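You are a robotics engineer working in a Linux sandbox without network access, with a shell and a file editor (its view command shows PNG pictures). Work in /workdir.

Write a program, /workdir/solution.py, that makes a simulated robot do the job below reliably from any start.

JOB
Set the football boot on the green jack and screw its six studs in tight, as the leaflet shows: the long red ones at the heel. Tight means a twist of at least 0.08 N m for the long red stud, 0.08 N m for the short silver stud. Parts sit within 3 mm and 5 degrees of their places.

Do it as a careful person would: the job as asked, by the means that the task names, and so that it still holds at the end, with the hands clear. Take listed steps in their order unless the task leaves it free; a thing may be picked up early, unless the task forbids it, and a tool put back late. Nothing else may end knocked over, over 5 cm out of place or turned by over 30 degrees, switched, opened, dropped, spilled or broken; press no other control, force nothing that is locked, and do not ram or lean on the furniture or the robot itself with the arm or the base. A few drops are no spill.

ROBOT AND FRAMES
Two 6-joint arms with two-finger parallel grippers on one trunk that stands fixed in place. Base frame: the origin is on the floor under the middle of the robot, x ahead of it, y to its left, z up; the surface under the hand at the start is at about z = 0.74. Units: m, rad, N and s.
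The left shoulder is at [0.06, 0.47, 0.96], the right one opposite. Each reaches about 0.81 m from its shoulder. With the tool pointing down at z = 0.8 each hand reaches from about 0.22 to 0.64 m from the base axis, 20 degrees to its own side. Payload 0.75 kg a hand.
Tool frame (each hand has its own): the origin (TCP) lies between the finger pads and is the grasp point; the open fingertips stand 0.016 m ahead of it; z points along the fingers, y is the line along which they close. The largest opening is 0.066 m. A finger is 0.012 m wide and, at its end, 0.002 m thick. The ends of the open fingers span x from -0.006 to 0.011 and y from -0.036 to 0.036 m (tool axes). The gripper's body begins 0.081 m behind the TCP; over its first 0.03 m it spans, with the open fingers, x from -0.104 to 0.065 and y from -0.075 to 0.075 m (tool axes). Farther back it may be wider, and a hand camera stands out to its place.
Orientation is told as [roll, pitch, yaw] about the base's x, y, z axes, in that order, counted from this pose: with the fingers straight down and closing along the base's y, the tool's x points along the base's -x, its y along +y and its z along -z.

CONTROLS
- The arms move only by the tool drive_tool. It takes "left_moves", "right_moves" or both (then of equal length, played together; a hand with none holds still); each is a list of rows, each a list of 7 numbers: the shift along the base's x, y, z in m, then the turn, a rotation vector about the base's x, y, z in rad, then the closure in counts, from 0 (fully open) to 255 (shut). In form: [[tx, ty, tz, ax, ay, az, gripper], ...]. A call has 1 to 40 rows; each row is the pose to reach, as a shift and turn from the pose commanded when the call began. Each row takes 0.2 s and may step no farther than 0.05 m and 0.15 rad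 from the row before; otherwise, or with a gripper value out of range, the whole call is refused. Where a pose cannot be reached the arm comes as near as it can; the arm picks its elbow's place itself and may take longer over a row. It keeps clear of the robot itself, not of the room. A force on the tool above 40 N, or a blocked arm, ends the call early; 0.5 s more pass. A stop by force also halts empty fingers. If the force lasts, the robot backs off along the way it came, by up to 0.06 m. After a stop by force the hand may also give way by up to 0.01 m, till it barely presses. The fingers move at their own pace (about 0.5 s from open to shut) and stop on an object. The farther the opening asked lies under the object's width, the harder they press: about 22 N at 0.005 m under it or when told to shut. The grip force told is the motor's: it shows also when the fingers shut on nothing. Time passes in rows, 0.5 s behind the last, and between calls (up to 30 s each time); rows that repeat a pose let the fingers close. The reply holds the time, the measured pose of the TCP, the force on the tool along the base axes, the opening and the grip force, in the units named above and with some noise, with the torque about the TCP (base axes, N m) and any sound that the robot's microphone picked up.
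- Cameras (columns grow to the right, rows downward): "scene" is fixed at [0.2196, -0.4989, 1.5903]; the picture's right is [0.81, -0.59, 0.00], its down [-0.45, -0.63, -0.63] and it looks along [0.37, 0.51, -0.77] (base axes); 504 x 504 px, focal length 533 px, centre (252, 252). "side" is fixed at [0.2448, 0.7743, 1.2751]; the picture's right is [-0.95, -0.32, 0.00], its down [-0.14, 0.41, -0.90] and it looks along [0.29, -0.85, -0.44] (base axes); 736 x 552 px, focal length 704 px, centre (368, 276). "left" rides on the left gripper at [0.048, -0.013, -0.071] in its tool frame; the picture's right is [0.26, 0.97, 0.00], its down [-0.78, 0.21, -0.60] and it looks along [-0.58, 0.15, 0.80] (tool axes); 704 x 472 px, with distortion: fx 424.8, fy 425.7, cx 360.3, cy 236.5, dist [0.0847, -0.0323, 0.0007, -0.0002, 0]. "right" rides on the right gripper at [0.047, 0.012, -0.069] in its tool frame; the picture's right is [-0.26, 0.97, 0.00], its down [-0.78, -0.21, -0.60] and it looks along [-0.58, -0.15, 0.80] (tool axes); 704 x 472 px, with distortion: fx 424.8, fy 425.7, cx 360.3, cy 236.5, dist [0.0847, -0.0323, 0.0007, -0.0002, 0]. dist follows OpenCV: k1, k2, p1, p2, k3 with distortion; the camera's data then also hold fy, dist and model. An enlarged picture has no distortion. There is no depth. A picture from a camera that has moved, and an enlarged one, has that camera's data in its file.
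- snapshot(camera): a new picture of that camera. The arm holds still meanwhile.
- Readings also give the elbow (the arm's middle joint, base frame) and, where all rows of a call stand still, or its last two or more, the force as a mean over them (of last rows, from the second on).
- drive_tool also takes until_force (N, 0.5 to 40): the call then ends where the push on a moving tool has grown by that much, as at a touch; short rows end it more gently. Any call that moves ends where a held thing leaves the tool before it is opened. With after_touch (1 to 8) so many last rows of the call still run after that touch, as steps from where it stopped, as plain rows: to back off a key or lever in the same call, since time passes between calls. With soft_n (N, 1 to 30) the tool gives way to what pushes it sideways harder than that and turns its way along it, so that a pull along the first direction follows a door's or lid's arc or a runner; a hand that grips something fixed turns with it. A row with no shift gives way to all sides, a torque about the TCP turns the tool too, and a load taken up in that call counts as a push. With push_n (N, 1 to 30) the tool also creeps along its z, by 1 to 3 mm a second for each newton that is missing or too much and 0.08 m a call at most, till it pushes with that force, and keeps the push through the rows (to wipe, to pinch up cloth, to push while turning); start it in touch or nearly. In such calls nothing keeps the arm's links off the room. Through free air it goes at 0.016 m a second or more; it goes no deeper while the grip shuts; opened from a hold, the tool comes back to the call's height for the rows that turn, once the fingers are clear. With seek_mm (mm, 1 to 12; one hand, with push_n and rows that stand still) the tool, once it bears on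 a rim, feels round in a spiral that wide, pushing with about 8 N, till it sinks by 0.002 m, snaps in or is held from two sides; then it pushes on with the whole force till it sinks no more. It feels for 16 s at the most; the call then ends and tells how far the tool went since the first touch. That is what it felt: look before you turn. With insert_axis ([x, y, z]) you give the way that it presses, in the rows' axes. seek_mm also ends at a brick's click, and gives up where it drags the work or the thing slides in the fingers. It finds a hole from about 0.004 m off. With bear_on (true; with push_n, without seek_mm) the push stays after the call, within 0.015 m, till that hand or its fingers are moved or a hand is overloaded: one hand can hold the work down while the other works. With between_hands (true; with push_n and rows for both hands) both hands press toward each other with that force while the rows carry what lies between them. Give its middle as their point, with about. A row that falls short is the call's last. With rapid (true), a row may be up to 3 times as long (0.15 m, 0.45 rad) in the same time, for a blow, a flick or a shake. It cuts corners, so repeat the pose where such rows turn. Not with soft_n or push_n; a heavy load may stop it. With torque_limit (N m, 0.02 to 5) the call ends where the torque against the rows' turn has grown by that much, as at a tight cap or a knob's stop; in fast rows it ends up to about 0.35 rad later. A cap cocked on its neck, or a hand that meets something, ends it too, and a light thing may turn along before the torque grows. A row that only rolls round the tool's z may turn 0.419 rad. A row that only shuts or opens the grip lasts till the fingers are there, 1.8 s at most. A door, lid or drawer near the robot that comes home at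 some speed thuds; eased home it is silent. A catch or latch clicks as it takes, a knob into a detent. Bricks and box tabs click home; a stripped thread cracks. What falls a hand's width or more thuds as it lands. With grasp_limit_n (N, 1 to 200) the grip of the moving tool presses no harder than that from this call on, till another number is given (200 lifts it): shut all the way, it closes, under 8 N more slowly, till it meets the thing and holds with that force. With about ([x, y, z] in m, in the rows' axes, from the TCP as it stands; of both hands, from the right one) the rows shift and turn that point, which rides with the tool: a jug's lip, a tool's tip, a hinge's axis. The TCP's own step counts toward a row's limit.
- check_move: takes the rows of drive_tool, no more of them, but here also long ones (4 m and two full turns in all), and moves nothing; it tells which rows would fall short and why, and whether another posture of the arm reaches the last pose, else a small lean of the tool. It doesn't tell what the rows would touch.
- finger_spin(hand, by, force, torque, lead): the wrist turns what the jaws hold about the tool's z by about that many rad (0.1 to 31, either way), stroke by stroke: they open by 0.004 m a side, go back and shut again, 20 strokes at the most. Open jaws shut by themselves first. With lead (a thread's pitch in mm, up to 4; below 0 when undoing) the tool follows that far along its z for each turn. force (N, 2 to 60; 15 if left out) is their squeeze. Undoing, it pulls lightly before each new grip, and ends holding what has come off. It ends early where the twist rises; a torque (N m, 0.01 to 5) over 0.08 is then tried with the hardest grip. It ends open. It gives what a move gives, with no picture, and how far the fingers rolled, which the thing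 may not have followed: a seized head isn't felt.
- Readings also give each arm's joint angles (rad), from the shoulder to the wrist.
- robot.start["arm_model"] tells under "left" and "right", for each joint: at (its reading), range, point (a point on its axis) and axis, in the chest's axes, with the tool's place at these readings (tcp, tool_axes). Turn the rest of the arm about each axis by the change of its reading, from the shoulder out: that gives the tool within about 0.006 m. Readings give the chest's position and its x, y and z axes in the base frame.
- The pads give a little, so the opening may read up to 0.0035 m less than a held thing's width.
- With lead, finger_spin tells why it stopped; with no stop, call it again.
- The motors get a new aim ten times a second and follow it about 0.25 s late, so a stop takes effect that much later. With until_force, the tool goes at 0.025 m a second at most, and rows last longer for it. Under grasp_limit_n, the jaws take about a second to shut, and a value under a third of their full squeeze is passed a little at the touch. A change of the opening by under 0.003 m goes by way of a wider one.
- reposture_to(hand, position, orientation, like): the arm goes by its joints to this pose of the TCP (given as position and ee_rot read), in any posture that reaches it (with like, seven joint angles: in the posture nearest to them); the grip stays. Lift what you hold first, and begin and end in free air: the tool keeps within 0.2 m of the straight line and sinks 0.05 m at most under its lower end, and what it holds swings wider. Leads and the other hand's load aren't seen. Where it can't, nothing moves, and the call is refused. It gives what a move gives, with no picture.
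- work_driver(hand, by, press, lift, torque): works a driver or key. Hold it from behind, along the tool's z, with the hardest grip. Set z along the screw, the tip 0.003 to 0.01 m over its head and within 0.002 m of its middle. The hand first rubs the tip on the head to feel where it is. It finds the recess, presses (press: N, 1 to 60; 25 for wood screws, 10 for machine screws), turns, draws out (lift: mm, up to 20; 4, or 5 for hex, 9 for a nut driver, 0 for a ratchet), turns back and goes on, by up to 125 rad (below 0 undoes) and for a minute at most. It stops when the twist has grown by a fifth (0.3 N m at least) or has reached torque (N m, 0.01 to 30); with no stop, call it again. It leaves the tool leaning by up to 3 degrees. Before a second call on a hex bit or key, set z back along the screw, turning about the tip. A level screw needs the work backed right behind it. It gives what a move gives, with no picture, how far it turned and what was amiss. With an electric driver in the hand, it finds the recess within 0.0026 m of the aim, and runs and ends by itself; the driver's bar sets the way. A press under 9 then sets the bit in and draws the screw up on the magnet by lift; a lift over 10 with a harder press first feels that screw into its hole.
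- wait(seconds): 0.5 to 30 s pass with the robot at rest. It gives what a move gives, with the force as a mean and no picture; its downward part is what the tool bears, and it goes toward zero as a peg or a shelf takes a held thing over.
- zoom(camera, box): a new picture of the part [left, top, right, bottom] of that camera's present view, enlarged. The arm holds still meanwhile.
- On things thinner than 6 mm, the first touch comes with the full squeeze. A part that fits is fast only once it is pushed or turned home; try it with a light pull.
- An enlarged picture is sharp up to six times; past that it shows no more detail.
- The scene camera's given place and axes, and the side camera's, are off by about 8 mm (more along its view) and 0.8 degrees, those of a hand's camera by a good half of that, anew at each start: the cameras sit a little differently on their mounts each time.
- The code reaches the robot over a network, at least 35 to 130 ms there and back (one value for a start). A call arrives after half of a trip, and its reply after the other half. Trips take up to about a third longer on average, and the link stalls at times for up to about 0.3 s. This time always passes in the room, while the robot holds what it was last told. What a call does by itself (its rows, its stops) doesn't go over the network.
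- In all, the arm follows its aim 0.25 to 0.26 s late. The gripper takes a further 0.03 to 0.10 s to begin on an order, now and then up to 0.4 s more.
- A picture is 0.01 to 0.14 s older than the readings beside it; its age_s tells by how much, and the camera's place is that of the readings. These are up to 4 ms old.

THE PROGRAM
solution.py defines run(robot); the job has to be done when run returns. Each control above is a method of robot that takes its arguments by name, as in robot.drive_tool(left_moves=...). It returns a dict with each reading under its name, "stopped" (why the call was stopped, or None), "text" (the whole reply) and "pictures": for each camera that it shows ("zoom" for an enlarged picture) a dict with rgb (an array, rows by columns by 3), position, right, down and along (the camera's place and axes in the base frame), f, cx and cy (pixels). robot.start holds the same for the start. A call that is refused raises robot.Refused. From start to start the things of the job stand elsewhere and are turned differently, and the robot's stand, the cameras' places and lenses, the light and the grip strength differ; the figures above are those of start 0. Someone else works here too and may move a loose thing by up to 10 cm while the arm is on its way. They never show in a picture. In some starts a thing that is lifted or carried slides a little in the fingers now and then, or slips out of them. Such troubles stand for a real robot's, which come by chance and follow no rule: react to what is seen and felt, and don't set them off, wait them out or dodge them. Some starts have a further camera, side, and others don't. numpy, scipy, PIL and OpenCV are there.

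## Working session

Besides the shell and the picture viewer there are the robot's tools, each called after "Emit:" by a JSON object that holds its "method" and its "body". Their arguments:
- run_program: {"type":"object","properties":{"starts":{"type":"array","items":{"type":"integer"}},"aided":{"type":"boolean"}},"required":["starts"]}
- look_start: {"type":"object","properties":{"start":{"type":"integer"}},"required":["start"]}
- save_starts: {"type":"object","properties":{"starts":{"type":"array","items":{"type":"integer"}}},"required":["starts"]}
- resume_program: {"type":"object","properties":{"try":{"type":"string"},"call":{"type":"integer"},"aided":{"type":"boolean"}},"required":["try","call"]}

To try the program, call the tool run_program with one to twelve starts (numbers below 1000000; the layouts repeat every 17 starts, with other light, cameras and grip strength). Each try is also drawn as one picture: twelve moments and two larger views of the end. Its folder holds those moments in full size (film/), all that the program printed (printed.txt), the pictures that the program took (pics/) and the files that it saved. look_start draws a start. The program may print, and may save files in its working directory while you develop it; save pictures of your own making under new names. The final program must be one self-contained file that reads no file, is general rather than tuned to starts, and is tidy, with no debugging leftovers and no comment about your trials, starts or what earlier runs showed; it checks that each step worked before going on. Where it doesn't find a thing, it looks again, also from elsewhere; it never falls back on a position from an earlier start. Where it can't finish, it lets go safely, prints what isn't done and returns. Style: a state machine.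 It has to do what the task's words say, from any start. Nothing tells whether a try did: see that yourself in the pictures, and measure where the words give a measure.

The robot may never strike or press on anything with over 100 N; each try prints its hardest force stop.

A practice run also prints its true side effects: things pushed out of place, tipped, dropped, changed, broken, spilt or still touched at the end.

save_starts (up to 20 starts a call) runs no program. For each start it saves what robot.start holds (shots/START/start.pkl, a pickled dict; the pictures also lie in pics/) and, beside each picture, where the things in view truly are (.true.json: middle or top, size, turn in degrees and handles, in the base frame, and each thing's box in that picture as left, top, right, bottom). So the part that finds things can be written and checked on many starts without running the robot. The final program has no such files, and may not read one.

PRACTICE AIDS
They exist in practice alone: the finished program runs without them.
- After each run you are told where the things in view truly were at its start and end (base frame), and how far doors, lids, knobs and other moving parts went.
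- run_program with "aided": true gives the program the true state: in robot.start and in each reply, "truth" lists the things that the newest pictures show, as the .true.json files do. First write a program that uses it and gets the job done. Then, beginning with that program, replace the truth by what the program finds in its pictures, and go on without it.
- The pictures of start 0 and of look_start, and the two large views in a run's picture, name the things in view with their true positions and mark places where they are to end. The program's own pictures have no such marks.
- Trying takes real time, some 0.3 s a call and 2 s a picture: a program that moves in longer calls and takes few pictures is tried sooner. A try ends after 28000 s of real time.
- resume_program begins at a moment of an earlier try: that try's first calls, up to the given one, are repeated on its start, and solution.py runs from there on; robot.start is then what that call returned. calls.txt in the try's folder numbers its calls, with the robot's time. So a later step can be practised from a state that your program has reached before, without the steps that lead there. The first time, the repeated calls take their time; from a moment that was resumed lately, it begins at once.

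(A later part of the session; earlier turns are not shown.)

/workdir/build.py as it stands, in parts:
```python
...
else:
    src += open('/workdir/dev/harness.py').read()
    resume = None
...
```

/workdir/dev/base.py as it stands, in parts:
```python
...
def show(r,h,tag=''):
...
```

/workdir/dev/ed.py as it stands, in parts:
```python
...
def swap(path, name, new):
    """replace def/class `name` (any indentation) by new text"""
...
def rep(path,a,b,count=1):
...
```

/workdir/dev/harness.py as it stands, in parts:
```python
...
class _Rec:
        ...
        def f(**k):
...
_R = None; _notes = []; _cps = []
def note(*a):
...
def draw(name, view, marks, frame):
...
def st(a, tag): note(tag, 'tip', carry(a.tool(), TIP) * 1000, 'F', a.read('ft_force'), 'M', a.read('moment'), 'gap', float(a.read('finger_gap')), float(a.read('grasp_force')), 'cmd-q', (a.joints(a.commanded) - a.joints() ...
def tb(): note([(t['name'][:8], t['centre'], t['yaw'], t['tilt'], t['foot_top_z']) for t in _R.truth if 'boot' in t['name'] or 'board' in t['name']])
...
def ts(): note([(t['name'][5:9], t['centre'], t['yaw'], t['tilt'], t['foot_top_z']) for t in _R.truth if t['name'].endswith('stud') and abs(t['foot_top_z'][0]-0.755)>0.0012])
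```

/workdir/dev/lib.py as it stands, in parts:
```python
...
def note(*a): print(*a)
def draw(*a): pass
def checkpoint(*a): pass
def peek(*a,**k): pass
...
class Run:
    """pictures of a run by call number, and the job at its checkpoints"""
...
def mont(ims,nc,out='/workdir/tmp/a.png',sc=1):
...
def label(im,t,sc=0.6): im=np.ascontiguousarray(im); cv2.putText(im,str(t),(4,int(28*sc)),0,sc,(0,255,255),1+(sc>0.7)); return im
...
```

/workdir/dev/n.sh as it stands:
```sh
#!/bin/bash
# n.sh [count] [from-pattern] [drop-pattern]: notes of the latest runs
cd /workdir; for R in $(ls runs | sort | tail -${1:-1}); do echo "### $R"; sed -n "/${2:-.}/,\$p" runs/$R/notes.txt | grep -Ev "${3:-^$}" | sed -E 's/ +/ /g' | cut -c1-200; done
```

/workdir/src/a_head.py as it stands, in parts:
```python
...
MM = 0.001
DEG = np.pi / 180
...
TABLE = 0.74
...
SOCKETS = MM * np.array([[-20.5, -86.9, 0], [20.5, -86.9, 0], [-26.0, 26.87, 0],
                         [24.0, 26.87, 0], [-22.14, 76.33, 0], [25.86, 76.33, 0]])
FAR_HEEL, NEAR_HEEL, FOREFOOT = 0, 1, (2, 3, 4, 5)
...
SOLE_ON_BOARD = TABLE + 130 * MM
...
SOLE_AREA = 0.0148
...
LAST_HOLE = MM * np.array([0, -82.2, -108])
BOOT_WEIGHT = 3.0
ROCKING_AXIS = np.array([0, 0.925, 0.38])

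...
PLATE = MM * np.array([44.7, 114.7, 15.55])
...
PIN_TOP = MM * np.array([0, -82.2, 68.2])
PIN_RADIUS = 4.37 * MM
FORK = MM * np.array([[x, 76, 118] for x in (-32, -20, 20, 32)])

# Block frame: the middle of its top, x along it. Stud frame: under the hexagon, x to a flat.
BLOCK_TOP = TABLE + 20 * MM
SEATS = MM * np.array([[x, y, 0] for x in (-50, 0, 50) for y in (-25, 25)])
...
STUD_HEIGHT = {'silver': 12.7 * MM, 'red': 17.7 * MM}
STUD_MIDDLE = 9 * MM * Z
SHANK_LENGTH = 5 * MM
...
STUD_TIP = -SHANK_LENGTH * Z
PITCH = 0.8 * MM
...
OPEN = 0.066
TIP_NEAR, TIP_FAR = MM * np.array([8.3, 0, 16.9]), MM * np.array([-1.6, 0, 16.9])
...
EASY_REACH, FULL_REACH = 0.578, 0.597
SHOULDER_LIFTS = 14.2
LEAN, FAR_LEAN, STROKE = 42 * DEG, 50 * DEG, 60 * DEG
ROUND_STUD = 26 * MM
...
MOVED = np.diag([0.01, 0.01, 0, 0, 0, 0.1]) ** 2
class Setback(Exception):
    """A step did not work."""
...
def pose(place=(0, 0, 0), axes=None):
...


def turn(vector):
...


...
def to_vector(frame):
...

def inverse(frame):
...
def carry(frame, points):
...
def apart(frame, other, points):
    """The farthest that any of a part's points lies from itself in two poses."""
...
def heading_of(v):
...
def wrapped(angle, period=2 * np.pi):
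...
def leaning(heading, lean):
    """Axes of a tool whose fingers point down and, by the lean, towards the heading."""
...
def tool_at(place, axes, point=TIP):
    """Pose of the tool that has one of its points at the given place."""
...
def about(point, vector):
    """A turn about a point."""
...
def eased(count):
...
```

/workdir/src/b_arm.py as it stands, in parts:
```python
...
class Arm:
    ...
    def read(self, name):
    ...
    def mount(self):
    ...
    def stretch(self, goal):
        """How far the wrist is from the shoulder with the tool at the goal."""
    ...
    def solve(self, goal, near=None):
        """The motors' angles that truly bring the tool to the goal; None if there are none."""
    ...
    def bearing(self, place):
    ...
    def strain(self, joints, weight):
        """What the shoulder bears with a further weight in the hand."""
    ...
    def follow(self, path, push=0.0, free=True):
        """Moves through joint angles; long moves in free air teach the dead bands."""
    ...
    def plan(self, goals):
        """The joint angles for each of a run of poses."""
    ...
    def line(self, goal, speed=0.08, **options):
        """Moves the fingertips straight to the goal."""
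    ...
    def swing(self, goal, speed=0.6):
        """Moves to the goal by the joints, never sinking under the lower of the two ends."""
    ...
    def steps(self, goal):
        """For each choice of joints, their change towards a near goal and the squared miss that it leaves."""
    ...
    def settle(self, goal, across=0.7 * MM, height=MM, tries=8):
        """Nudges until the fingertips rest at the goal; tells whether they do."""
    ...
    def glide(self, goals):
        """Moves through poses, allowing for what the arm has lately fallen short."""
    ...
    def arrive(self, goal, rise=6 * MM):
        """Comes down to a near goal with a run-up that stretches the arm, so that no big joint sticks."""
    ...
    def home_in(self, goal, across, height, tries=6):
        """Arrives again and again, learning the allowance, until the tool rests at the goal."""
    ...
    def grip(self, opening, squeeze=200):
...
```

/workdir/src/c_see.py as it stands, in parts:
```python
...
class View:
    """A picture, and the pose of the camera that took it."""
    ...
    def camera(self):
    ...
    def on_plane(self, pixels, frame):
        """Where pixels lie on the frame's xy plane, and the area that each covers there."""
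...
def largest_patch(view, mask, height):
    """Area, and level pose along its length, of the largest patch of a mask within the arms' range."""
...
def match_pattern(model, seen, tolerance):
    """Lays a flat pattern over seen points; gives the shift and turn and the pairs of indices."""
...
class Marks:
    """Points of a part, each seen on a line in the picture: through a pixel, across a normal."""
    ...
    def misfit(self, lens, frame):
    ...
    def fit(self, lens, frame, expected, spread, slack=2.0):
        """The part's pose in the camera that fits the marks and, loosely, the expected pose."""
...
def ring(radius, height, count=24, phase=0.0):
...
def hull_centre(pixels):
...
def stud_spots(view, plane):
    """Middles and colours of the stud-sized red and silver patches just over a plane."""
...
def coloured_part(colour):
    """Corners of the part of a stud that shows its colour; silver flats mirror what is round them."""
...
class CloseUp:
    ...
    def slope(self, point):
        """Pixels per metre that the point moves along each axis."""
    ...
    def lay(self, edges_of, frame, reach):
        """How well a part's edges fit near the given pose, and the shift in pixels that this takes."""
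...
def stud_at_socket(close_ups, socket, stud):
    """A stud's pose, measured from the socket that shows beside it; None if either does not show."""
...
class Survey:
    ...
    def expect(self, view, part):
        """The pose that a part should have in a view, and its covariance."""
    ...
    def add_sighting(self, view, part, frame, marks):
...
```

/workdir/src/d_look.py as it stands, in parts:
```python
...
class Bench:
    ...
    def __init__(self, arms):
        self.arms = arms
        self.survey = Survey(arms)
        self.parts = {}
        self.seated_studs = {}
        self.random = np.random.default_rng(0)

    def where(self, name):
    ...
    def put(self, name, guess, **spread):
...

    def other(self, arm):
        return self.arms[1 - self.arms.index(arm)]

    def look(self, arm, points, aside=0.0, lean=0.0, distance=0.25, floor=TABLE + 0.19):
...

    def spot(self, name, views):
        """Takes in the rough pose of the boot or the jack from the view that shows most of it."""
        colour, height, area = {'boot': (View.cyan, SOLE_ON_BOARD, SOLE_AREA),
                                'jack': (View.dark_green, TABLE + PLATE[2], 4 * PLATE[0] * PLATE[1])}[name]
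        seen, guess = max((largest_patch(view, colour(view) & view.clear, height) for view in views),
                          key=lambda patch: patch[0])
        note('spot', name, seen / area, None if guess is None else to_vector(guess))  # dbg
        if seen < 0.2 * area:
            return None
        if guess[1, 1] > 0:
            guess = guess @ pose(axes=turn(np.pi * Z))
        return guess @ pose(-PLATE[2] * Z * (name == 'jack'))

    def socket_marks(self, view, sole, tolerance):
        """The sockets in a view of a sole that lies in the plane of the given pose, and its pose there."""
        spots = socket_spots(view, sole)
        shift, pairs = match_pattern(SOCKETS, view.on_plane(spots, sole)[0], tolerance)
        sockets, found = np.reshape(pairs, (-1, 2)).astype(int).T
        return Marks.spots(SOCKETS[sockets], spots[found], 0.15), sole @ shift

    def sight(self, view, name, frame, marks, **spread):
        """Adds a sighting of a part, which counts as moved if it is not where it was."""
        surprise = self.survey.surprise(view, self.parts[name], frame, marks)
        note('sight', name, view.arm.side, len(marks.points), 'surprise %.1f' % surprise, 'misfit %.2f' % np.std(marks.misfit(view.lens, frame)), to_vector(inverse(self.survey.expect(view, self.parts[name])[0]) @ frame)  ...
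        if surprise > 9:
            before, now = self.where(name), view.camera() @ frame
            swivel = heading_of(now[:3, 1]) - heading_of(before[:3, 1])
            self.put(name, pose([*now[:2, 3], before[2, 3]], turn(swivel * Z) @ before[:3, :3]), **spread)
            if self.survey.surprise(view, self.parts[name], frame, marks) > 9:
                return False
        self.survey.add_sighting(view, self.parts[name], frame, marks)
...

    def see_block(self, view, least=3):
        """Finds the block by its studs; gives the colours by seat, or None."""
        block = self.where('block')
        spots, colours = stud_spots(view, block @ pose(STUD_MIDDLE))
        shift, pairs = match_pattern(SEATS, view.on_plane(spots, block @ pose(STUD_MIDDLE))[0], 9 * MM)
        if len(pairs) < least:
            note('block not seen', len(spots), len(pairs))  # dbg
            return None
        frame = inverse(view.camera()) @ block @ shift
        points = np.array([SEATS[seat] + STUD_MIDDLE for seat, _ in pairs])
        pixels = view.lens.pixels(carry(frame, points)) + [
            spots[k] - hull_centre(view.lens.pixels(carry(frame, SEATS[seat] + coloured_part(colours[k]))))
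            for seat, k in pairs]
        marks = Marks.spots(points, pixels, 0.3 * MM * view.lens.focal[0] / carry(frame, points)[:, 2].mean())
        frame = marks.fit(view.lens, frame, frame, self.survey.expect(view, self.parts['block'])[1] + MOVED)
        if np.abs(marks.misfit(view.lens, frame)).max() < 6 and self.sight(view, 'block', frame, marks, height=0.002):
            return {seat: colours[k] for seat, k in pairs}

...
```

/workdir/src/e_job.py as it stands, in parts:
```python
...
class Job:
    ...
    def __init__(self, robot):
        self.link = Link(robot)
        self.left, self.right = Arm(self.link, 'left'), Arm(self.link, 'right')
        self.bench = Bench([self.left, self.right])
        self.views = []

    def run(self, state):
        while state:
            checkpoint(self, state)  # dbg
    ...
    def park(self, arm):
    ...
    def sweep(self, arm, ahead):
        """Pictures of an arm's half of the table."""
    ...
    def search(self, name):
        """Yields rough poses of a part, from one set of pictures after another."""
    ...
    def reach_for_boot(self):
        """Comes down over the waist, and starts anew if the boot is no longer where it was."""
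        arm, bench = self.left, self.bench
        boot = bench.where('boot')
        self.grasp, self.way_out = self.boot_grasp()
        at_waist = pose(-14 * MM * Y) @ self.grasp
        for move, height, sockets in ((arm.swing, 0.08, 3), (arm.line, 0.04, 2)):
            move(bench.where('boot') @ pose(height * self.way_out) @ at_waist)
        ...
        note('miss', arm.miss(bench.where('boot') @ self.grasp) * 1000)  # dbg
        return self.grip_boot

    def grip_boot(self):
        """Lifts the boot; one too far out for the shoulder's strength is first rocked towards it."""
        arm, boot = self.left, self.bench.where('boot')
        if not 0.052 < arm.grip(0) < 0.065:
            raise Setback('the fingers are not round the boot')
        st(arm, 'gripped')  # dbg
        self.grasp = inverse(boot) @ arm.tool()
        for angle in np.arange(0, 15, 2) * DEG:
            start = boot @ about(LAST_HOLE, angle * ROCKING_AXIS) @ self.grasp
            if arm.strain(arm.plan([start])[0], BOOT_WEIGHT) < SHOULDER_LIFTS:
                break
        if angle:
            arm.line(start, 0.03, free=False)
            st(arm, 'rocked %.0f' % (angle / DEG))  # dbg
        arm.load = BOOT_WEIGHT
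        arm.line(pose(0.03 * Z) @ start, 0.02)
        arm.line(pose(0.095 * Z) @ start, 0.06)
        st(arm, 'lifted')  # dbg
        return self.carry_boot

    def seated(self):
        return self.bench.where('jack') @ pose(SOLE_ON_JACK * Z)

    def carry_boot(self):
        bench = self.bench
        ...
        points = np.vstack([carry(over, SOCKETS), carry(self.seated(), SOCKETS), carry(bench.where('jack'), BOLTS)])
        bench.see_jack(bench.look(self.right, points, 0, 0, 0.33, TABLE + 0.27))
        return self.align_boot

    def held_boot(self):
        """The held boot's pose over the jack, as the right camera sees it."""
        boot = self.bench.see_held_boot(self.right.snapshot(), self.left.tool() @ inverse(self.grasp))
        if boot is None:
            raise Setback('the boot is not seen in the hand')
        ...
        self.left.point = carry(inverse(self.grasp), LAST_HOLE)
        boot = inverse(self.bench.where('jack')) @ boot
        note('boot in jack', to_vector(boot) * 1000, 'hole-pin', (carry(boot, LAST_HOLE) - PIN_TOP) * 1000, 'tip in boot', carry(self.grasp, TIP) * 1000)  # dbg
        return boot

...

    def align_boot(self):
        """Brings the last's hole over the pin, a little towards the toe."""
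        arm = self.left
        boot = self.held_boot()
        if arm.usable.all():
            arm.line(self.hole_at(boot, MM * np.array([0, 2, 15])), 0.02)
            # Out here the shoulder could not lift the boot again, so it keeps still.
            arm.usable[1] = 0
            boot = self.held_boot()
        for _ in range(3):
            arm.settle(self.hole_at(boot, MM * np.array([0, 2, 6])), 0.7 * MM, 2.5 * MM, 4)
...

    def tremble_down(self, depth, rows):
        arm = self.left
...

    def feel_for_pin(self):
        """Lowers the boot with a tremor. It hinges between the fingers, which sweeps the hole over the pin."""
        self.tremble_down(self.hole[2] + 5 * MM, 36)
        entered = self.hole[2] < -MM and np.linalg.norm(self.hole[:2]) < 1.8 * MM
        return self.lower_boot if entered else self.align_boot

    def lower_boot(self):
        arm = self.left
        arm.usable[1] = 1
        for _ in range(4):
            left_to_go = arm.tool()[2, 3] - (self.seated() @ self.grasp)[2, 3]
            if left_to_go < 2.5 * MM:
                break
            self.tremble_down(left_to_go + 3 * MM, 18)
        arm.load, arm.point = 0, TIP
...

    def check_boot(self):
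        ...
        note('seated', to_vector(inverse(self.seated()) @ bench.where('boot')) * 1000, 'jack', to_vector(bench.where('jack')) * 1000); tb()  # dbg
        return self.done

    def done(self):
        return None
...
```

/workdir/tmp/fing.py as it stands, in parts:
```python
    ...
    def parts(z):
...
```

View /workdir/tmp/a.png

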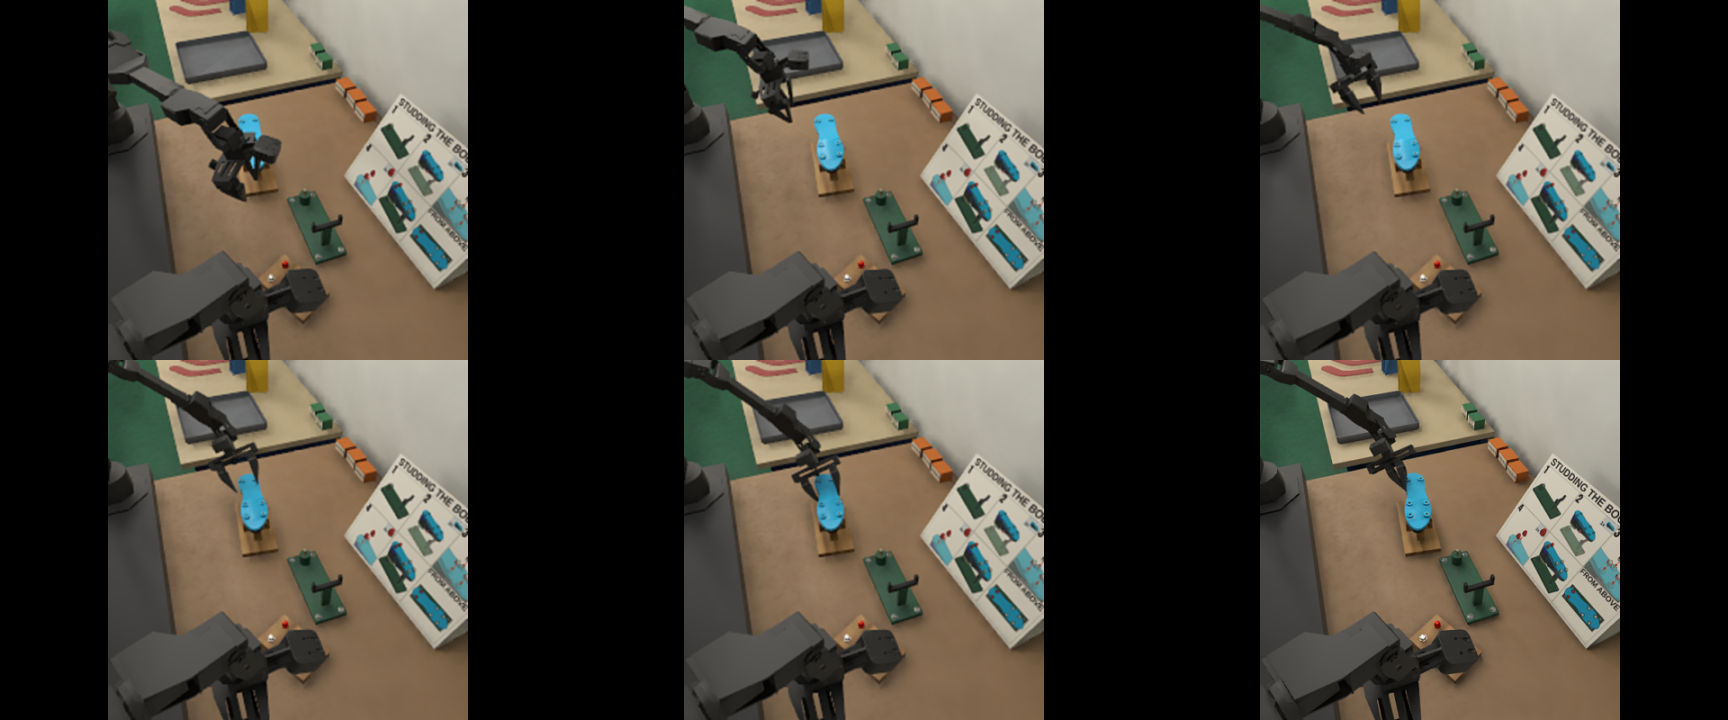

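```bash
cd /workdir && python - <<'E'
exec(open('/workdir/dev/lib.py').read())
ims=[]
for s in (12,23,16):
    im=cv2.imread(sorted(glob.glob(f'runs/037_start{s}/film/*'))[-1]); ims.append(im)
R=Run('037_start12')
for c in sorted(R.pics)[-4:-1]: ims.append(cv2.resize(cv2.imread(R.pics[c][0]),None,fx=.85,fy=.85))
mont(ims,3,sc=0.9)
E
grep -c . runs/037*/notes.txt; for s in 32 23 16 12 13; do echo "## $s"; grep -A1 'feel_for_pin' runs/037_start$s/notes.txt | grep -c ===; grep -B1 -A2 'feel_for_pin' runs/037_start$s/notes.txt | grep 'hole-pin' | sed -E 's/ +/ /g' | cut -c1-110; done
```

```text
runs/037_start12/notes.txt:76
runs/037_start13/notes.txt:77
runs/037_start14/notes.txt:48
runs/037_start16/notes.txt:58
runs/037_start18/notes.txt:49
runs/037_start21/notes.txt:220
runs/037_start23/notes.txt:79
runs/037_start32/notes.txt:80
## 32
2
56 92s boot in jack [ 1.95 -0.13 183.87 22.19 13.68 -4.08] hole-pin [0.13 2.29 5.88] tip in boot [ -6.27 -12.7
58 101s boot in jack [ 2.28 0.31 175.68 14.42 29.05 4.74] hole-pin [-0.49 1.86 -1.65] tip in boot [ -6.38 -12.
66 110s boot in jack [ 1.06 -1.06 185.18 28.28 14.06 -2.46] hole-pin [-0.67 2.03 6.71] tip in boot [ -6.12 -12
68 118s boot in jack [ 2.68 -0.74 174.82 15.16 26.8 6.73] hole-pin [ 0.31 0.9 -2.58] tip in boot [ -6.24 -12.6
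## 23
1
64 104s boot in jack [ 2.4 -10.4 191.01 115.31 26.89 5.53] hole-pin [-0.21 2.56 6.1 ] tip in boot [ -6.07 -12.
66 113s boot in jack [ 4.72 -11.36 178.88 108.24 37.46 9.26] hole-pin [ 1.22 0.77 -5.5 ] tip in boot [ -6.19 -
## 16
1
50 86s boot in jack [ 2.25 -0.68 183.75 19.87 27.4 5.29] hole-pin [-0.3 1.48 5.98] tip in boot [ -6.03 -12.88 
52 94s boot in jack [ 2.81 -0.46 171.11 9.31 37.58 24.17] hole-pin [ 0.72 0.53 -5.81] tip in boot [ -5.49 -12.
## 12
2
76 127s boot in jack [ 0.49 -1.21 184.42 32.38 5.9 -4.43] hole-pin [-0.52 2.33 5.62] tip in boot [ -5.1 -12.54
78 136s boot in jack [ 1.37 -1.44 175.21 29.89 14.33 2.09] hole-pin [-0.03 1.82 -3.38] tip in boot [ -5.11 -12
81 139s boot in jack [ 1.38 -2.1 185.19 37.81 4.18 -8.86] hole-pin [0.21 2.05 5.97] tip in boot [ -5.19 -12.39
83 147s boot in jack [ 1.39 -2.37 176.05 37.73 14.78 -0.49] hole-pin [-0.27 1.77 -3.16] tip in boot [ -5.26 -1
## 13
2
56 89s boot in jack [ 6.11 0.69 183.62 14.39 60.06 -0.29] hole-pin [-0.44 2.25 6.45] tip in boot [ -6.55 -12.9
58 98s boot in jack [ 8.73 -0.16 170.64 16.55 69.62 -0.26] hole-pin [ 1.15 1.64 -6.65] tip in boot [ -6.71 -12
61 101s boot in jack [ 5.01 -1.88 185.67 32.02 51. 1.43] hole-pin [-0.45 1.61 7.03] tip in boot [ -6.39 -12.37
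63 110s boot in jack [ 7.62 -2.58 171.63 27.73 59.91 5.51] hole-pin [ 1.53 0.43 -6.62] tip in boot [ -6.52 -12
```

View /workdir/tmp/a.png

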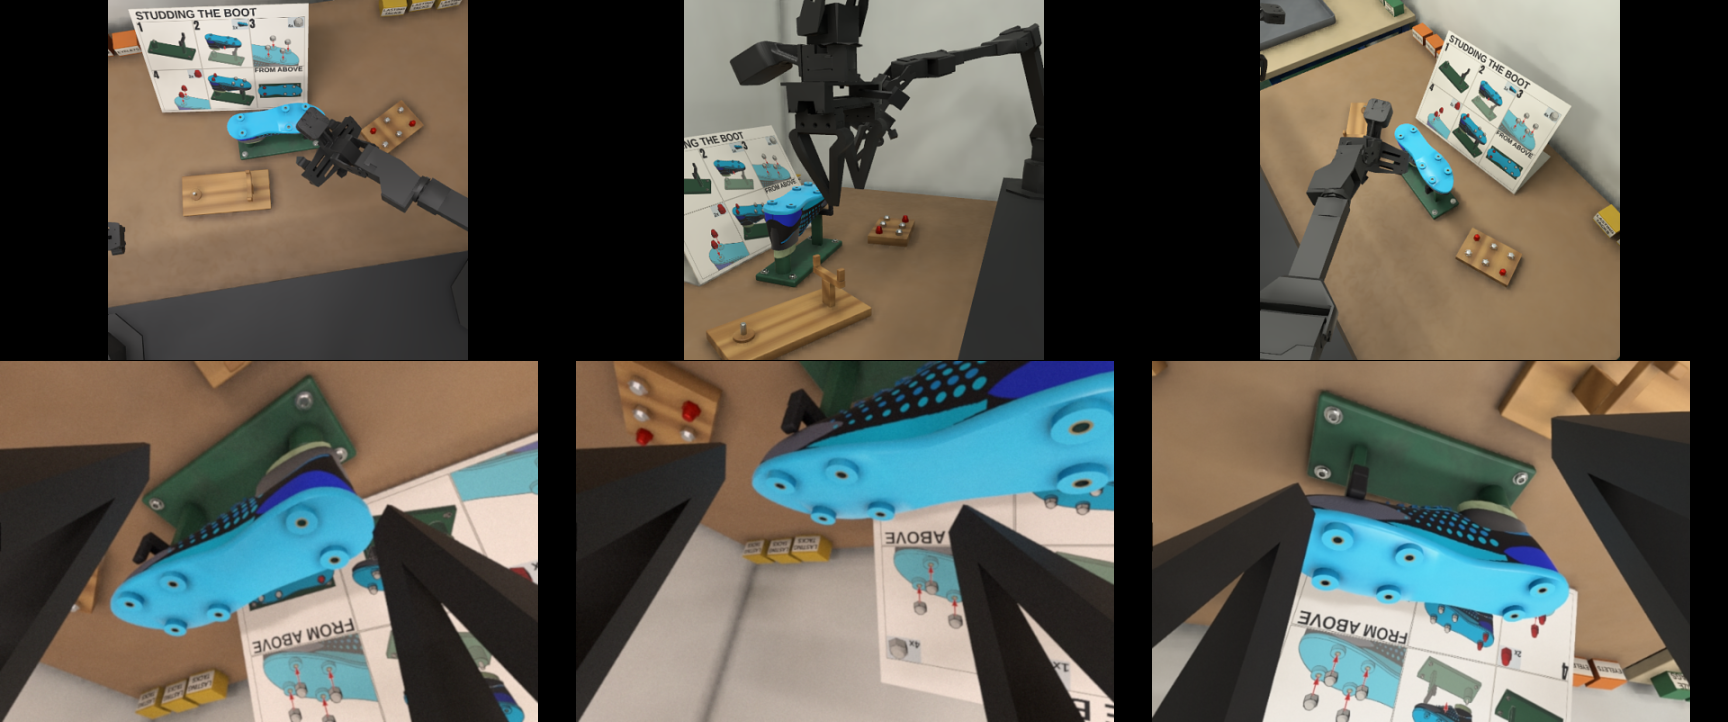

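```bash
cd /workdir
cat > tmp/e.py <<'E'
exec(open('/workdir/dev/ed.py').read())
rep('a_head.py',"ROCKING_AXIS = np.array([0, 0.925, 0.38])","TOE_REST = MM * np.array([0, 76, -36])")
rep('a_head.py',"FORK = MM * np.array([[x, 76, 118] for x in (-32, -20, 20, 32)])\n","")
swap('e_job.py','grip_boot','''
    def grip_boot(self):
        """Lifts the boot. If it is too far out for the shoulder's strength, its heel is first drawn nearer."""
        arm, boot = self.left, self.bench.where('boot')
        if not 0.052 < arm.grip(0) < 0.065:
            raise Setback('the fingers are not round the boot')
        st(arm, 'gripped')  # dbg
        self.grasp = inverse(boot) @ arm.tool()
        for angle in np.arange(0, 15, 2) * DEG:
            start = boot @ about(TOE_REST, angle * Z) @ self.grasp
            if arm.strain(arm.plan([start])[0], BOOT_WEIGHT) < SHOULDER_LIFTS:
                break
        if angle:
            arm.line(start, 0.02, free=False)
            start = arm.tool()
            st(arm, 'swivelled %.0f' % (angle / DEG))  # dbg
        arm.load = BOOT_WEIGHT
        arm.line(pose(0.03 * Z) @ start, 0.02)
        arm.line(pose(0.095 * Z) @ start, 0.06)
        st(arm, 'lifted')  # dbg
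        return self.carry_boot
''')
swap('e_job.py','hole_at','''
    def hole_at(self, offset):
        """The tool's pose that has the last's hole so far off the pin's top."""
        for roll in np.arange(4) * DEG:
            axes = turn(self.pitch * X) @ turn(roll * Y)
            goal = self.bench.where('jack') @ tool_at(PIN_TOP + offset, axes, LAST_HOLE) @ self.grasp
            if self.left.stretch(goal) < EASY_REACH - 0.006:
                break
        return goal
''')
swap('e_job.py','align_boot','''
    def align_boot(self):
        """Brings the last's hole over the pin."""
        for _ in range(3):
            self.left.settle(self.hole_at(MM * np.array([0, 1, 6])), 0.8 * MM, 3 * MM, 4)
            self.held_boot()
            if np.linalg.norm(self.hole[:2] - [0, MM]) < 1.3 * MM:
                break
        return self.feel_for_pin
''')
rep('e_job.py','''TABLE + 0.27))
''','''TABLE + 0.27))
        self.pitch = np.arcsin(self.held_boot()[2, 1])
        self.left.line(self.hole_at(MM * np.array([0, 1, 12])), 0.02)
        # Out here the shoulder could not lift the boot again, so it keeps still.
        self.left.usable[1] = 0
        self.held_boot()
''')
rep('e_job.py','''        boot = inverse(self.bench.where('jack')) @ boot
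''','''        boot = inverse(self.bench.where('jack')) @ boot
        self.hole = carry(boot, LAST_HOLE) - PIN_TOP
''')
swap('e_job.py','tremble_down','''
    def tremble(self, shift, rows):
        """Shifts the held boot with a tremor, which keeps it from sticking on the pin."""
        arm = self.left
        step, _ = next(arm.steps(pose(shift) @ arm.tool()))
        row = np.arange(1, rows + 1)[:, None]
        arm.follow(arm.joints() + row / rows * step + np.sin(row * np.pi / 3) * [0, 0, 0, 0, 0, 0.008], free=False)
        self.held_boot()
''')
swap('e_job.py','feel_for_pin','''
    def feel_for_pin(self):
        """Lowers the boot, and steers it off the pin's round top until the pin is in."""
        for _ in range(4):
            self.tremble(self.bench.where('jack')[:3, :3] @ (MM * np.array([0, 0, -8]) - self.hole), 24)
            if np.linalg.norm(self.hole[:2]) > 4 * MM:
                break
            if self.hole[2] < -4.5 * MM:
                return self.lower_boot
        return self.align_boot
''')
rep('e_job.py',"self.tremble_down(left_to_go + 3 * MM, 18)","self.tremble(-(left_to_go + 3 * MM) * Z, 18)")
# ---- block
swap('d_look.py','spot','''
    def spot(self, name, views):
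        """The rough pose of a part from the view that shows most of it; None if none shows it."""
        if name == 'block':
            return self.spot_block(views)
        colour, height, area = {'boot': (View.cyan, SOLE_ON_BOARD, SOLE_AREA),
                                'jack': (View.dark_green, TABLE + PLATE[2], 4 * PLATE[0] * PLATE[1])}[name]
        seen, guess = max((largest_patch(view, colour(view) & view.clear, height) for view in views),
                          key=lambda patch: patch[0])
        note('spot', name, seen / area, None if guess is None else to_vector(guess))  # dbg
        if seen < 0.2 * area:
            return None
        if guess[1, 1] > 0:
            guess = guess @ pose(axes=turn(np.pi * Z))
        return guess @ pose(-PLATE[2] * Z * (name == 'jack'))

    def match_studs(self, view, block):
        """The block's pose, in the plane of the given one, that fits its studs, and each seat's spot and colour."""
        plane, seats = block @ pose(STUD_MIDDLE), list(self.stock)
        spots, colours = stud_spots(view, plane)
        shift, pairs = match_pattern(SEATS[seats], view.on_plane(spots, plane)[0], 7 * MM)
        return block @ shift, {seats[seat]: (spots[k], colours[k]) for seat, k in pairs
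                               if self.stock[seats[seat]] in (None, colours[k])}

    def spot_block(self, views):
        before = self.where('block') if 'block' in self.parts else pose(BLOCK_TOP * Z)
        block, studs = max((self.match_studs(view, before) for view in views), key=lambda match: len(match[1]))
        note('spot block', len(studs), to_vector(block))  # dbg
        return block if len(studs) >= min(len(self.stock), 4) else None
''')
swap('d_look.py','see_block','''
    def see_block(self, view):
        """Finds the block by the studs that it should still hold; tells whether they all show."""
        block, studs = self.match_studs(view, self.where('block'))
        if len(studs) < len(self.stock):
            note('block not seen', list(studs))  # dbg
            return False
        frame = inverse(view.camera()) @ block
        points = SEATS[list(studs)] + STUD_MIDDLE
        pixels = view.lens.pixels(carry(frame, points)) + [
            spot - hull_centre(view.lens.pixels(carry(frame, SEATS[seat] + coloured_part(colour))))
            for seat, (spot, colour) in studs.items()]
        marks = Marks.spots(points, pixels, 0.4 * MM * view.lens.focal[0] / carry(frame, points)[:, 2].mean())
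        frame = marks.fit(view.lens, frame, frame, self.survey.expect(view, self.parts['block'])[1] + MOVED)
        if np.abs(marks.misfit(view.lens, frame)).max() > 6 or not self.sight(view, 'block', frame, marks, height=0.002):
            note('block does not fit', marks.misfit(view.lens, frame))  # dbg
            return False
        self.stock = {seat: colour for seat, (_, colour) in studs.items()}
        return True

    def see_detail(self, close_up, name, detail, edges_of, least):
        """Adds a sighting of a stud or a socket, at the given pose on its part, if it shows about there."""
        view, frame = close_up.view, self.where(name) @ detail
        score, shift = close_up.lay(edges_of, frame, 7 * MM)
        scale = np.linalg.norm(close_up.slope(frame[:3, 3])[0])
        marks = Marks.spots(detail[None, :3, 3], close_up.pixels(frame[None, :3, 3]) + shift, 0.25 * MM * scale)
        frame = inverse(close_up.camera) @ self.where(name)
        surprise = self.survey.surprise(view, self.parts[name], frame, marks)
        note('detail', name, view.arm.side, 'score %.2f surprise %.1f' % (score, surprise), shift / scale * 1000)  # dbg
        if score < least or surprise > 9:
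            return False
        self.survey.add_sighting(view, self.parts[name], frame, marks)
        return True
''')
rep('d_look.py',"self.seated_studs = {}","self.stock = dict.fromkeys(range(len(SEATS)))")
rep('d_look.py',"    def other(self, arm):",'''    def watchpoint(self, arm, place, heading):
        """A pose of the tool whose camera looks flatly at a place on the sole, about along the heading."""
        options = []
        for aside, distance, lean in product((0, -8, 8, -16, 16, -24, 24), (0.18, 0.21, 0.24), (48, 53)):
            axes = leaning(heading + aside * DEG, lean * DEG)
            eye = place - distance * turn((heading + aside * DEG) * Z) @ turn(16 * DEG * Y) @ X
            goal = tool_at(eye, axes, arm.mount()[:3, 3])
            joints = arm.solve(goal)
            if joints is not None and joints[4] > 0.25 and arm.stretch(goal) < EASY_REACH:
                options.append((abs(aside) + 200 * distance + lean, goal))
        if not options:
            raise Setback(f'the {arm.side} hand finds no place to watch from')
        return min(options, key=lambda option: option[0])[1]

    def other(self, arm):''')
rep('e_job.py',"        self.views = []\n\n    def run","        self.views = []\n        self.tight = set()\n\n    def run")
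rep('e_job.py','''        return self.done

''','''        return self.find_block

    def find_block(self):
        bench = self.bench
        self.park(self.left)
        self.views = self.sweep(self.right, 0.34)
        for guess in self.search('block'):
            bench.put('block', guess, height=0.002)
            seen = [bench.see_block(self.look_at_block(*view)) for view in ((0, 0, 0.26), (45 * DEG, 25 * DEG, 0.2))]
            self.views = []
            if any(seen):
                return self.choose_stud

    def look_at_block(self, *view):
        seats = carry(self.bench.where('block'), SEATS[list(self.bench.stock), None] + ring(15 * MM, 6 * MM, 4))
        return self.bench.look(self.right, seats.reshape(-1, 3), *view, TABLE + 0.19)

    def socket(self, number):
        return self.bench.where('boot') @ pose(SOCKETS[number])

    def start_heading(self, arm, socket):
        return arm.bearing(self.socket(socket)[:3, 3]) + STROKE / 2

    def choose_stud(self):
        """The forefoot comes first. Red studs go by way of the near heel socket, which both hands reach."""
        waiting = [socket for socket in (*FOREFOOT, FAR_HEEL, NEAR_HEEL) if socket not in self.tight]
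        if not waiting:
            return self.done
        self.arm = self.right
        if waiting[0] in FOREFOOT:
            self.colour, self.target, self.lean = 'silver', waiting[0], LEAN
            self.heading = self.start_heading(self.right, self.target)
        else:
            self.colour, self.target, self.lean = 'red', NEAR_HEEL, FAR_LEAN
            self.heading = self.start_heading(self.left, NEAR_HEEL) + STROKE
        return self.reach_for_stud

    def stud_grasp(self):
        """The seat and the heading at which the right hand has the most room to take a stud."""
        arm, block, options = self.right, self.bench.where('block'), []
        places = {seat: carry(block, SEATS[seat]) for seat in self.bench.stock}
        for seat, sixth in product(places, range(6)):
            heading = heading_of(block[:3, 0]) + 30 * DEG + sixth * STROKE
            aside = wrapped(heading - arm.bearing(places[seat]))
            goal = tool_at(places[seat], leaning(heading, self.lean), TIP_NEAR)
            if self.bench.stock[seat] != self.colour or not 0 < aside < 100 * DEG:
                continue
            joints, eye = arm.solve(goal), carry(goal, arm.mount()[:3, 3])
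            if joints is not None and arm.stretch(goal) < EASY_REACH:
                room = min(np.linalg.norm(eye - place - STUD_HEIGHT[self.bench.stock[other]] * Z)
                           for other, place in places.items())
                options.append((min(room / 0.04, 1) + min(joints[4] / 0.5, 1) - 0.2 * abs(aside - 50 * DEG), seat, heading))
        if not options:
            raise Setback(f'no {self.colour} stud is within reach')
        note('grasp', max(options))  # dbg
        return max(options)[1:]

    def reach_for_stud(self):
        """Comes down round a stud in the block, and starts anew if it is no longer where it was."""
        arm, bench = self.right, self.bench
        arm.opening, arm.point = OPEN, TIP_NEAR
        if not bench.see_block(self.look_at_block(30 * DEG, 10 * DEG, 0.24)):
            return self.find_block
        self.seat, heading = self.stud_grasp()

        def over(height):
            return tool_at(carry(bench.where('block'), SEATS[self.seat]) + height * Z, leaning(heading, self.lean), TIP_NEAR)

        arm.opening = 34 * MM
        arm.swing(over(0.17))
        arm.line(over(22 * MM))
        for height in (12 * MM, 3 * MM):
            if not bench.see_detail(arm.close_up(carry(over(5 * MM), TIP_NEAR)), 'block', pose(SEATS[self.seat]),
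                                    stud_edges, 0.2):
                arm.line(over(0.17))
                return self.find_block
            arm.home_in(over(height), 1.2 * MM, 1.5 * MM)
        return self.take_stud

    def take_stud(self):
        arm = self.arm
        gap = arm.grip(0)
        st(arm, 'gripped')  # dbg
        if not 14 * MM < gap < 16.5 * MM:
            raise Setback('the fingers are not on the flats of a stud')
        self.hold(carry(self.bench.where('block'), SEATS[self.seat]))
        start = arm.tool()
        arm.line(pose(15 * MM * Z) @ start, 0.01)
        del self.bench.stock[self.seat]
        arm.line(pose(0.19 * Z) @ start)
        ts()  # dbg
        return self.carry_stud

    def hold(self, place):
        """Notes that the fingers have shut on an upright stud at this place."""
        tool = self.arm.tool()
        self.in_hand = inverse(tool) @ pose(place, turn(heading_of(tool[:3, 1]) * Z))
        self.in_hand[1, 3] = 0

    def stud_over(self, height):
        """The tool's pose that has the held stud upright, with its tip so high over the socket."""
        self.arm.point = carry(self.in_hand, STUD_TIP)
        stud = tool_at(self.socket(self.target)[:3, 3] + self.socket_off + height * Z,
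                       turn((self.heading + np.pi / 2) * Z), STUD_TIP)
        return stud @ inverse(self.in_hand)

    def carry_stud(self):
        """Brings the stud over its socket, and the other hand to where it sees both from the side."""
        arm, watcher = self.arm, self.bench.other(self.arm)
        self.socket_off = np.zeros(3)
        arm.swing(self.stud_over(0.04))
        goal = self.bench.watchpoint(watcher, self.socket(self.target)[:3, 3], self.heading + arm.outward * 85 * DEG)
        watcher.opening = OPEN
        watcher.swing(pose(0.03 * Z - 0.05 * goal[:3, 2]) @ goal)
        watcher.line(goal)
        arm.line(self.stud_over(12 * MM), 0.03)
        arm.home_in(self.stud_over(6 * MM), 1.5 * MM, 1.5 * MM)
        return self.set_stud

    def watch_stud(self):
        """Where the held stud's tip is from the socket, as both cameras see it."""
        socket, tool = self.socket(self.target), self.arm.tool()
        close_ups = [arm.close_up(socket[:3, 3] + 7 * MM * Z) for arm in self.bench.arms]
        stud = stud_at_socket(close_ups, socket, tool @ self.in_hand)
        overlay(close_ups, socket, stud)  # dbg
        if stud is None:
            raise Setback('the stud is not seen over its socket')
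        self.in_hand = inverse(tool) @ stud
        note('tip', (carry(stud, STUD_TIP) - socket[:3, 3]) * 1000, 'tilt', stud[:2, 2] / DEG, 'in hand', (carry(self.in_hand, STUD_TIP) - TIP_NEAR) * 1000); ts()  # dbg
        return carry(stud, STUD_TIP) - socket[:3, 3]

    def set_stud(self):
        """Lowers the stud until both cameras show its tip in the socket."""
        arm = self.arm
        self.watch_stud()
        for _ in range(10):
            arm.home_in(self.stud_over(3 * MM), 0.8 * MM, 1.2 * MM, 4)
            arm.arrive(self.stud_over(-2.5 * MM), 8 * MM)
            tip = self.watch_stud()
            if np.linalg.norm(tip[:2]) < 0.9 * MM and tip[2] < -0.45 * MM:
                return self.start_thread
        raise Setback('the stud does not go into its socket')

    def withdraw(self, arm):
        """Backs a hand off the work, along its fingers and upwards, and parks it."""
        tool = arm.tool()
        arm.line(pose(0.03 * Z - 0.05 * tool[:3, 2]) @ tool, 0.06)
        self.park(arm)

    def start_thread(self):
        """Gives the stud its first stroke before the fingers let go of it."""
        arm = self.arm
        self.withdraw(self.bench.other(arm))
        if arm is self.right and self.target == NEAR_HEEL:
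            arm.grip(ROUND_STUD)
            self.withdraw(arm)
            return self.take_over
        start, place = self.stud_over(-1.5 * MM), self.socket(self.target)[:3, 3]
        arm.glide([about(place, -share * STROKE * Z) @ start for share in (0, *eased(12))])
        arm.grip(ROUND_STUD)
        self.height = SHANK_LENGTH - PITCH * 7 / 6
        self.turned = STROKE
        self.count = 1  # dbg
        return self.screw_stud

    def take_over(self):
        """The left hand comes round the red stud that stands in the near heel socket."""
        arm = self.arm = self.left
        self.heading, self.lean = self.heading - STROKE, LEAN
        self.height, self.turned = SHANK_LENGTH - PITCH, 0
        self.count = 0  # dbg
        arm.opening, arm.point = 32 * MM, TIP_NEAR
        arm.swing(pose(0.05 * Z) @ self.round_stud(0))
        arm.line(pose(18 * MM * Z) @ self.round_stud(0), 0.04)
        for height in (10 * MM, 0):
            self.bench.see_detail(arm.close_up(self.socket(NEAR_HEEL)[:3, 3] + 7 * MM * Z), 'boot',
                                  pose(SOCKETS[NEAR_HEEL]), socket_edges, 0.2)
            arm.home_in(pose(height * Z) @ self.round_stud(0), 0.8 * MM, 1.5 * MM)
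        if FAR_HEEL in self.tight:
            return self.screw_stud
        if not 14 * MM < arm.grip(0) < 16.5 * MM:
            raise Setback('the fingers are not on the flats of a stud')
        self.hold(self.socket(NEAR_HEEL)[:3, 3] + self.height * Z)
        arm.line(pose(0.03 * Z) @ arm.tool(), 0.015)
        self.target, self.heading = FAR_HEEL, self.start_heading(arm, FAR_HEEL)
        return self.carry_stud

    def round_stud(self, turned):
        """The tool's pose with the fingers at the stud's flats, so far into a stroke."""
        place = self.socket(self.target)[:3, 3] + (2.8 * MM + 0.7 * max(self.height, 0)) * Z
        return tool_at(place, leaning(self.heading - turned, LEAN), TIP_NEAR)

    def turn_to(self, turned):
        shares = eased(int(abs(turned - self.turned) / STROKE * 6) + 3)
        self.arm.glide([self.round_stud(self.turned + share * (turned - self.turned)) for share in (0, *shares)])
        self.turned = turned

    def new_grip(self):
        """Opens the fingers, swings back to the start of the stroke and shuts them there."""
        arm = self.arm
        arm.point = TIP_NEAR
        if self.turned:
            if not arm.opening:
                arm.grip(ROUND_STUD)
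            self.turn_to(0)
            arm.allowance = arm.allowance + 0.35 * arm.miss(self.round_stud(0))
        miss = arm.miss(self.round_stud(0))
        if np.linalg.norm(miss[:2]) > 1.6 * MM or abs(miss[2]) > 2 * MM:
            arm.home_in(self.round_stud(0), 1.2 * MM, 1.5 * MM)
        gap = arm.grip(0)
        self.count += 1; note('grip', self.count, miss * 1000, 'gap %.1f' % (gap * 1000))  # dbg
        return gap

    def stud_height(self):
        """How far the stud's hexagon stands over its socket, seen between the open fingers."""
        socket = self.socket(self.target)
        guess = pose(socket[:3, 3] + self.height * Z, turn((self.heading - self.turned + np.pi / 2) * Z))
        close_up = self.arm.close_up(socket[:3, 3] + 5 * MM * Z)
        stud = stud_at_socket([close_up], socket, guess)
        overlay([close_up], socket, stud)  # dbg
        if stud is None:
            raise Setback('the stud is not seen in its socket')
        note('height', (stud - socket)[:3, 3] * 1000, 'expected %.2f' % (self.height * 1000)); ts()  # dbg
        return (stud - socket)[2, 3]

    def screw_stud(self):
        """Makes whole strokes until the stud is nearly down."""
        self.stud_height()
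        if self.height < 0.5 * MM:
            return self.tighten_stud
        for _ in range(min(int((self.height - 0.5 * MM) / (PITCH / 6)) + 1, 6)):
            self.new_grip()
            self.turn_to(STROKE)
            self.height -= PITCH / 6
        self.arm.grip(ROUND_STUD)
        return self.screw_stud

    def tighten_stud(self):
        """Turns on in small steps until the stud stands and its hexagon prises the fingers apart."""
        arm = self.arm
        for _ in range(10):
            gap = self.new_grip()
            for turned in STROKE * np.arange(1, 5) / 4:
                self.turn_to(turned)
                note('step', arm.read('finger_gap') * 1000, arm.read('moment'), arm.read('grasp_force'))  # dbg
                if arm.read('finger_gap') > gap + 0.45 * MM:
                    arm.grip(ROUND_STUD)
                    self.height = 0
                    self.stud_height()
                    return self.level_boot
                gap = min(gap, arm.read('finger_gap'))
        raise Setback('the stud does not get tight')

    def level_boot(self):
        """Tightening rolls the boot within the jack's play; a light pinch on the stud brings it back."""
        arm = self.arm
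        self.tight.add(self.target)
        across = heading_of(self.bench.where('boot')[:3, 1])
        arm.grip(36 * MM)
        self.turn_to(min((0, STROKE), key=lambda turned: abs(wrapped(self.heading - turned - across, np.pi))))
        tb()  # dbg
        arm.grip(0, 6)
        arm.grip(36 * MM)
        self.withdraw(arm)
        return self.choose_stud

''')
s=open('/workdir/dev/harness.py').read()+'''
def overlay(C,socket,P):
    ims=[]
    for c in C:
        im=c.view.rgb.astype(np.uint8)[...,::-1].copy()
        for e,F,col in ((socket_edges,socket,(0,0,255)),(stud_edges,P,(0,255,0))):
            if F is not None:
                for q in c.pixels(carry(F,e(carry(inverse(F),c.camera[:3,3])))).mean(1): cv2.circle(im,tuple(q.astype(int).tolist()),1,col,-1)
        cv2.imwrite('ov_%04d_%s.jpg'%(_R.count,c.view.arm.side),im[::-1,::-1][:,100:600])
'''
open('/workdir/dev/harness.py','w').write(s)
s=open('/workdir/dev/lib.py').read().replace("def draw(*a): pass","def draw(*a): pass\noverlay=ts=tb=st=draw"); open('/workdir/dev/lib.py','w').write(s)
open('/workdir/dev/ov.py','w').write('''"""ov.py RUN ncols scale [a-b]: overlays -> tmp/a.png"""
exec(open('/workdir/dev/lib.py').read())
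lo,hi=map(int,(sys.argv[4] if len(sys.argv)>4 else '0-99999').split('-'))
fs=[f for f in sorted(glob.glob('/workdir/runs/'+sys.argv[1]+'/ov_*.jpg')) if lo<=int(f.split('ov_')[1][:4])<=hi]
mont([label(cv2.imread(f),f.split('ov_')[1][:-4],0.9) for f in fs],int(sys.argv[2]),sc=float(sys.argv[3])); print(len(fs))
''')
E
python tmp/e.py; python build.py from=037_start16:67:find_block stop=screw_stud:2
```

```text
resume 037_start16 (67, 'find_block')
```

Emit:
{"method": "resume_program", "body": {"try": "037_start16", "call": 67, "aided": true}}

```text
start 16: the program ran to its end; ended at 299 s after 85 calls; force stops 0; side effects: none; picture: runs/038_start16/film.png
truly, at the start (base frame, m): football boot middle [0.499, 0.256, 0.816], turned 146.0 degrees; long red stud middle [0.576, -0.362, 0.767], turned -64.0 degrees; long red stud middle [0.577, -0.251, 0.767], turned -64.0 degrees; short silver stud middle [0.532, -0.272, 0.764], turned -64.0 degrees; short silver stud middle [0.554, -0.317, 0.764], turned -64.0 degrees; short silver stud middle [0.599, -0.296, 0.764], turned -64.0 degrees; short silver stud middle [0.621, -0.341, 0.764], turned -64.0 degrees; stud block middle [0.577, -0.306, 0.75], turned -64.0 degrees; carrying board middle [0.499, 0.256, 0.787], turned 146.0 degrees
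truly, at the end (base frame, m): football boot middle [0.56, -0.02, 0.844], turned 180.0 degrees; long red stud middle [0.576, -0.362, 0.767], turned -64.0 degrees; long red stud middle [0.577, -0.251, 0.767], turned -64.0 degrees; short silver stud middle [0.586, -0.047, 0.905], turned -141.0 degrees; short silver stud middle [0.554, -0.317, 0.764], turned -64.0 degrees; short silver stud middle [0.599, -0.296, 0.764], turned -64.0 degrees; short silver stud middle [0.621, -0.341, 0.764], turned -64.0 degrees; leaflet middle [0.81, 0.028, 0.873], turned -78.0 degrees; stud block middle [0.577, -0.306, 0.75], turned -64.0 degrees; carrying board middle [0.499, 0.256, 0.787], turned 146.0 degrees
```

```bash
cd /workdir && dev/n.sh 1
```

```text
### 038_start16
67 126s ===== find_block
73 136s spot block 2 [ 0.57 -0.31 0.76 -0. -0. -2.05]
85 155s spot block 2 [ 0.57 -0.31 0.76 0. 0. 2.02]
97 174s spot block 4 [ 0.57 -0.31 0.76 0. 0. 2.01]
99 177s sight block right 12 surprise 1.2 misfit 0.64 [-0.48 1.2 1.59 -0.26 0.65 2.09]
101 181s block not seen [0, 1, 3, 4, 5]
101 181s ===== choose_stud
101 181s ===== reach_for_stud
103 183s sight block right 12 surprise 2.6 misfit 1.23 [ 0.27 -0.26 0.73 0.27 0.45 -5.38]
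103 183s grasp (np.float64(1.9553864607712446), 5, np.float64(7.772305262369187))
106 191s detail block right score 0.44 surprise 1.6 [ 0.16 -2.27]
107 194s arrived [-0.59 0.1 -0.7 ] allowance [-0.47 0.08 -0.56]
108 194s detail block right score 0.44 surprise 1.6 [ 0. -1.95]
109 197s arrived [-0.47 -0.32 0.18] allowance [-0.85 -0.17 -0.42]
109 197s ===== take_stud
110 198s gripped tip [ 527.23 -272.44 766.97] F [-4.5 -0.1 2.6] M [-0.16 -0.1 -0.02] gap 0.0148 26.1 cmd-q [ -4.2 -5.36 -13.09 4.26 7.51 0.62]
112 205s [(' sil', [0.533, -0.273, 0.955], -65.0, 0, [0.946, 0.964])]
112 205s ===== carry_stud
117 219s arrived [-0.33 0.66 0.45] allowance [-1.11 0.36 -0.06]
117 219s ===== set_stud
119 219s socket 0.53 [-0.16 -0.24]
119 219s socket 0.53 [ 0.08 -0.57]
119 219s stud [0.3 0.49] [ 0. 0. 0. 0. -0.06 0.05]
119 219s tip [ 0.58 -0.51 3.85] tilt [-0.15 0.05] in hand [ 5.66 -0.16 7.27]
119 219s [(' sil', [0.587, -0.048, 0.911], -81.0, 0, [0.902, 0.92])]
120 222s arrived [-0.31 0.65 -0.98] allowance [-1.36 0.87 -0.85]
123 226s socket 0.46 [ 0.24 -0.24]
123 226s socket 0.42 [ 0.33 -0.49]
123 226s stud [0.3 0.44] [ 0. 0. 0. 0. -0. -0.01]
123 226s tip [ 0.02 0.1 -0.81] tilt [-0.1 -0.38] in hand [ 5.55 -0.44 6.75]
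123 226s [(' sil', [0.587, -0.048, 0.906], -81.0, 0, [0.897, 0.915])]
123 226s ===== start_thread
127 238s ===== screw_stud
128 238s socket 0.46 [-0.16 -0.16]
128 238s stud [0.43] [ 0. -2. 0. 0.01]
128 238s height [-0. -0.04 3.79] expected 4.07
128 238s [(' sil', [0.586, -0.047, 0.906], -141.0, 0, [0.897, 0.915])]
130 243s grip 2 [0.38 0.2 1.21] gap 14.8
134 253s grip 3 [0.2 0.46 0.35] gap 14.8
138 263s grip 4 [ 0.39 0.14 -0.08] gap 14.8
142 273s grip 5 [ 0.58 -1.47 0.15] gap 14.8
146 283s grip 6 [-0.49 1.28 0.83] gap 14.8
150 294s grip 7 [-0.01 -0.76 -0.32] gap 14.8
152 299s ===== screw_stud
```

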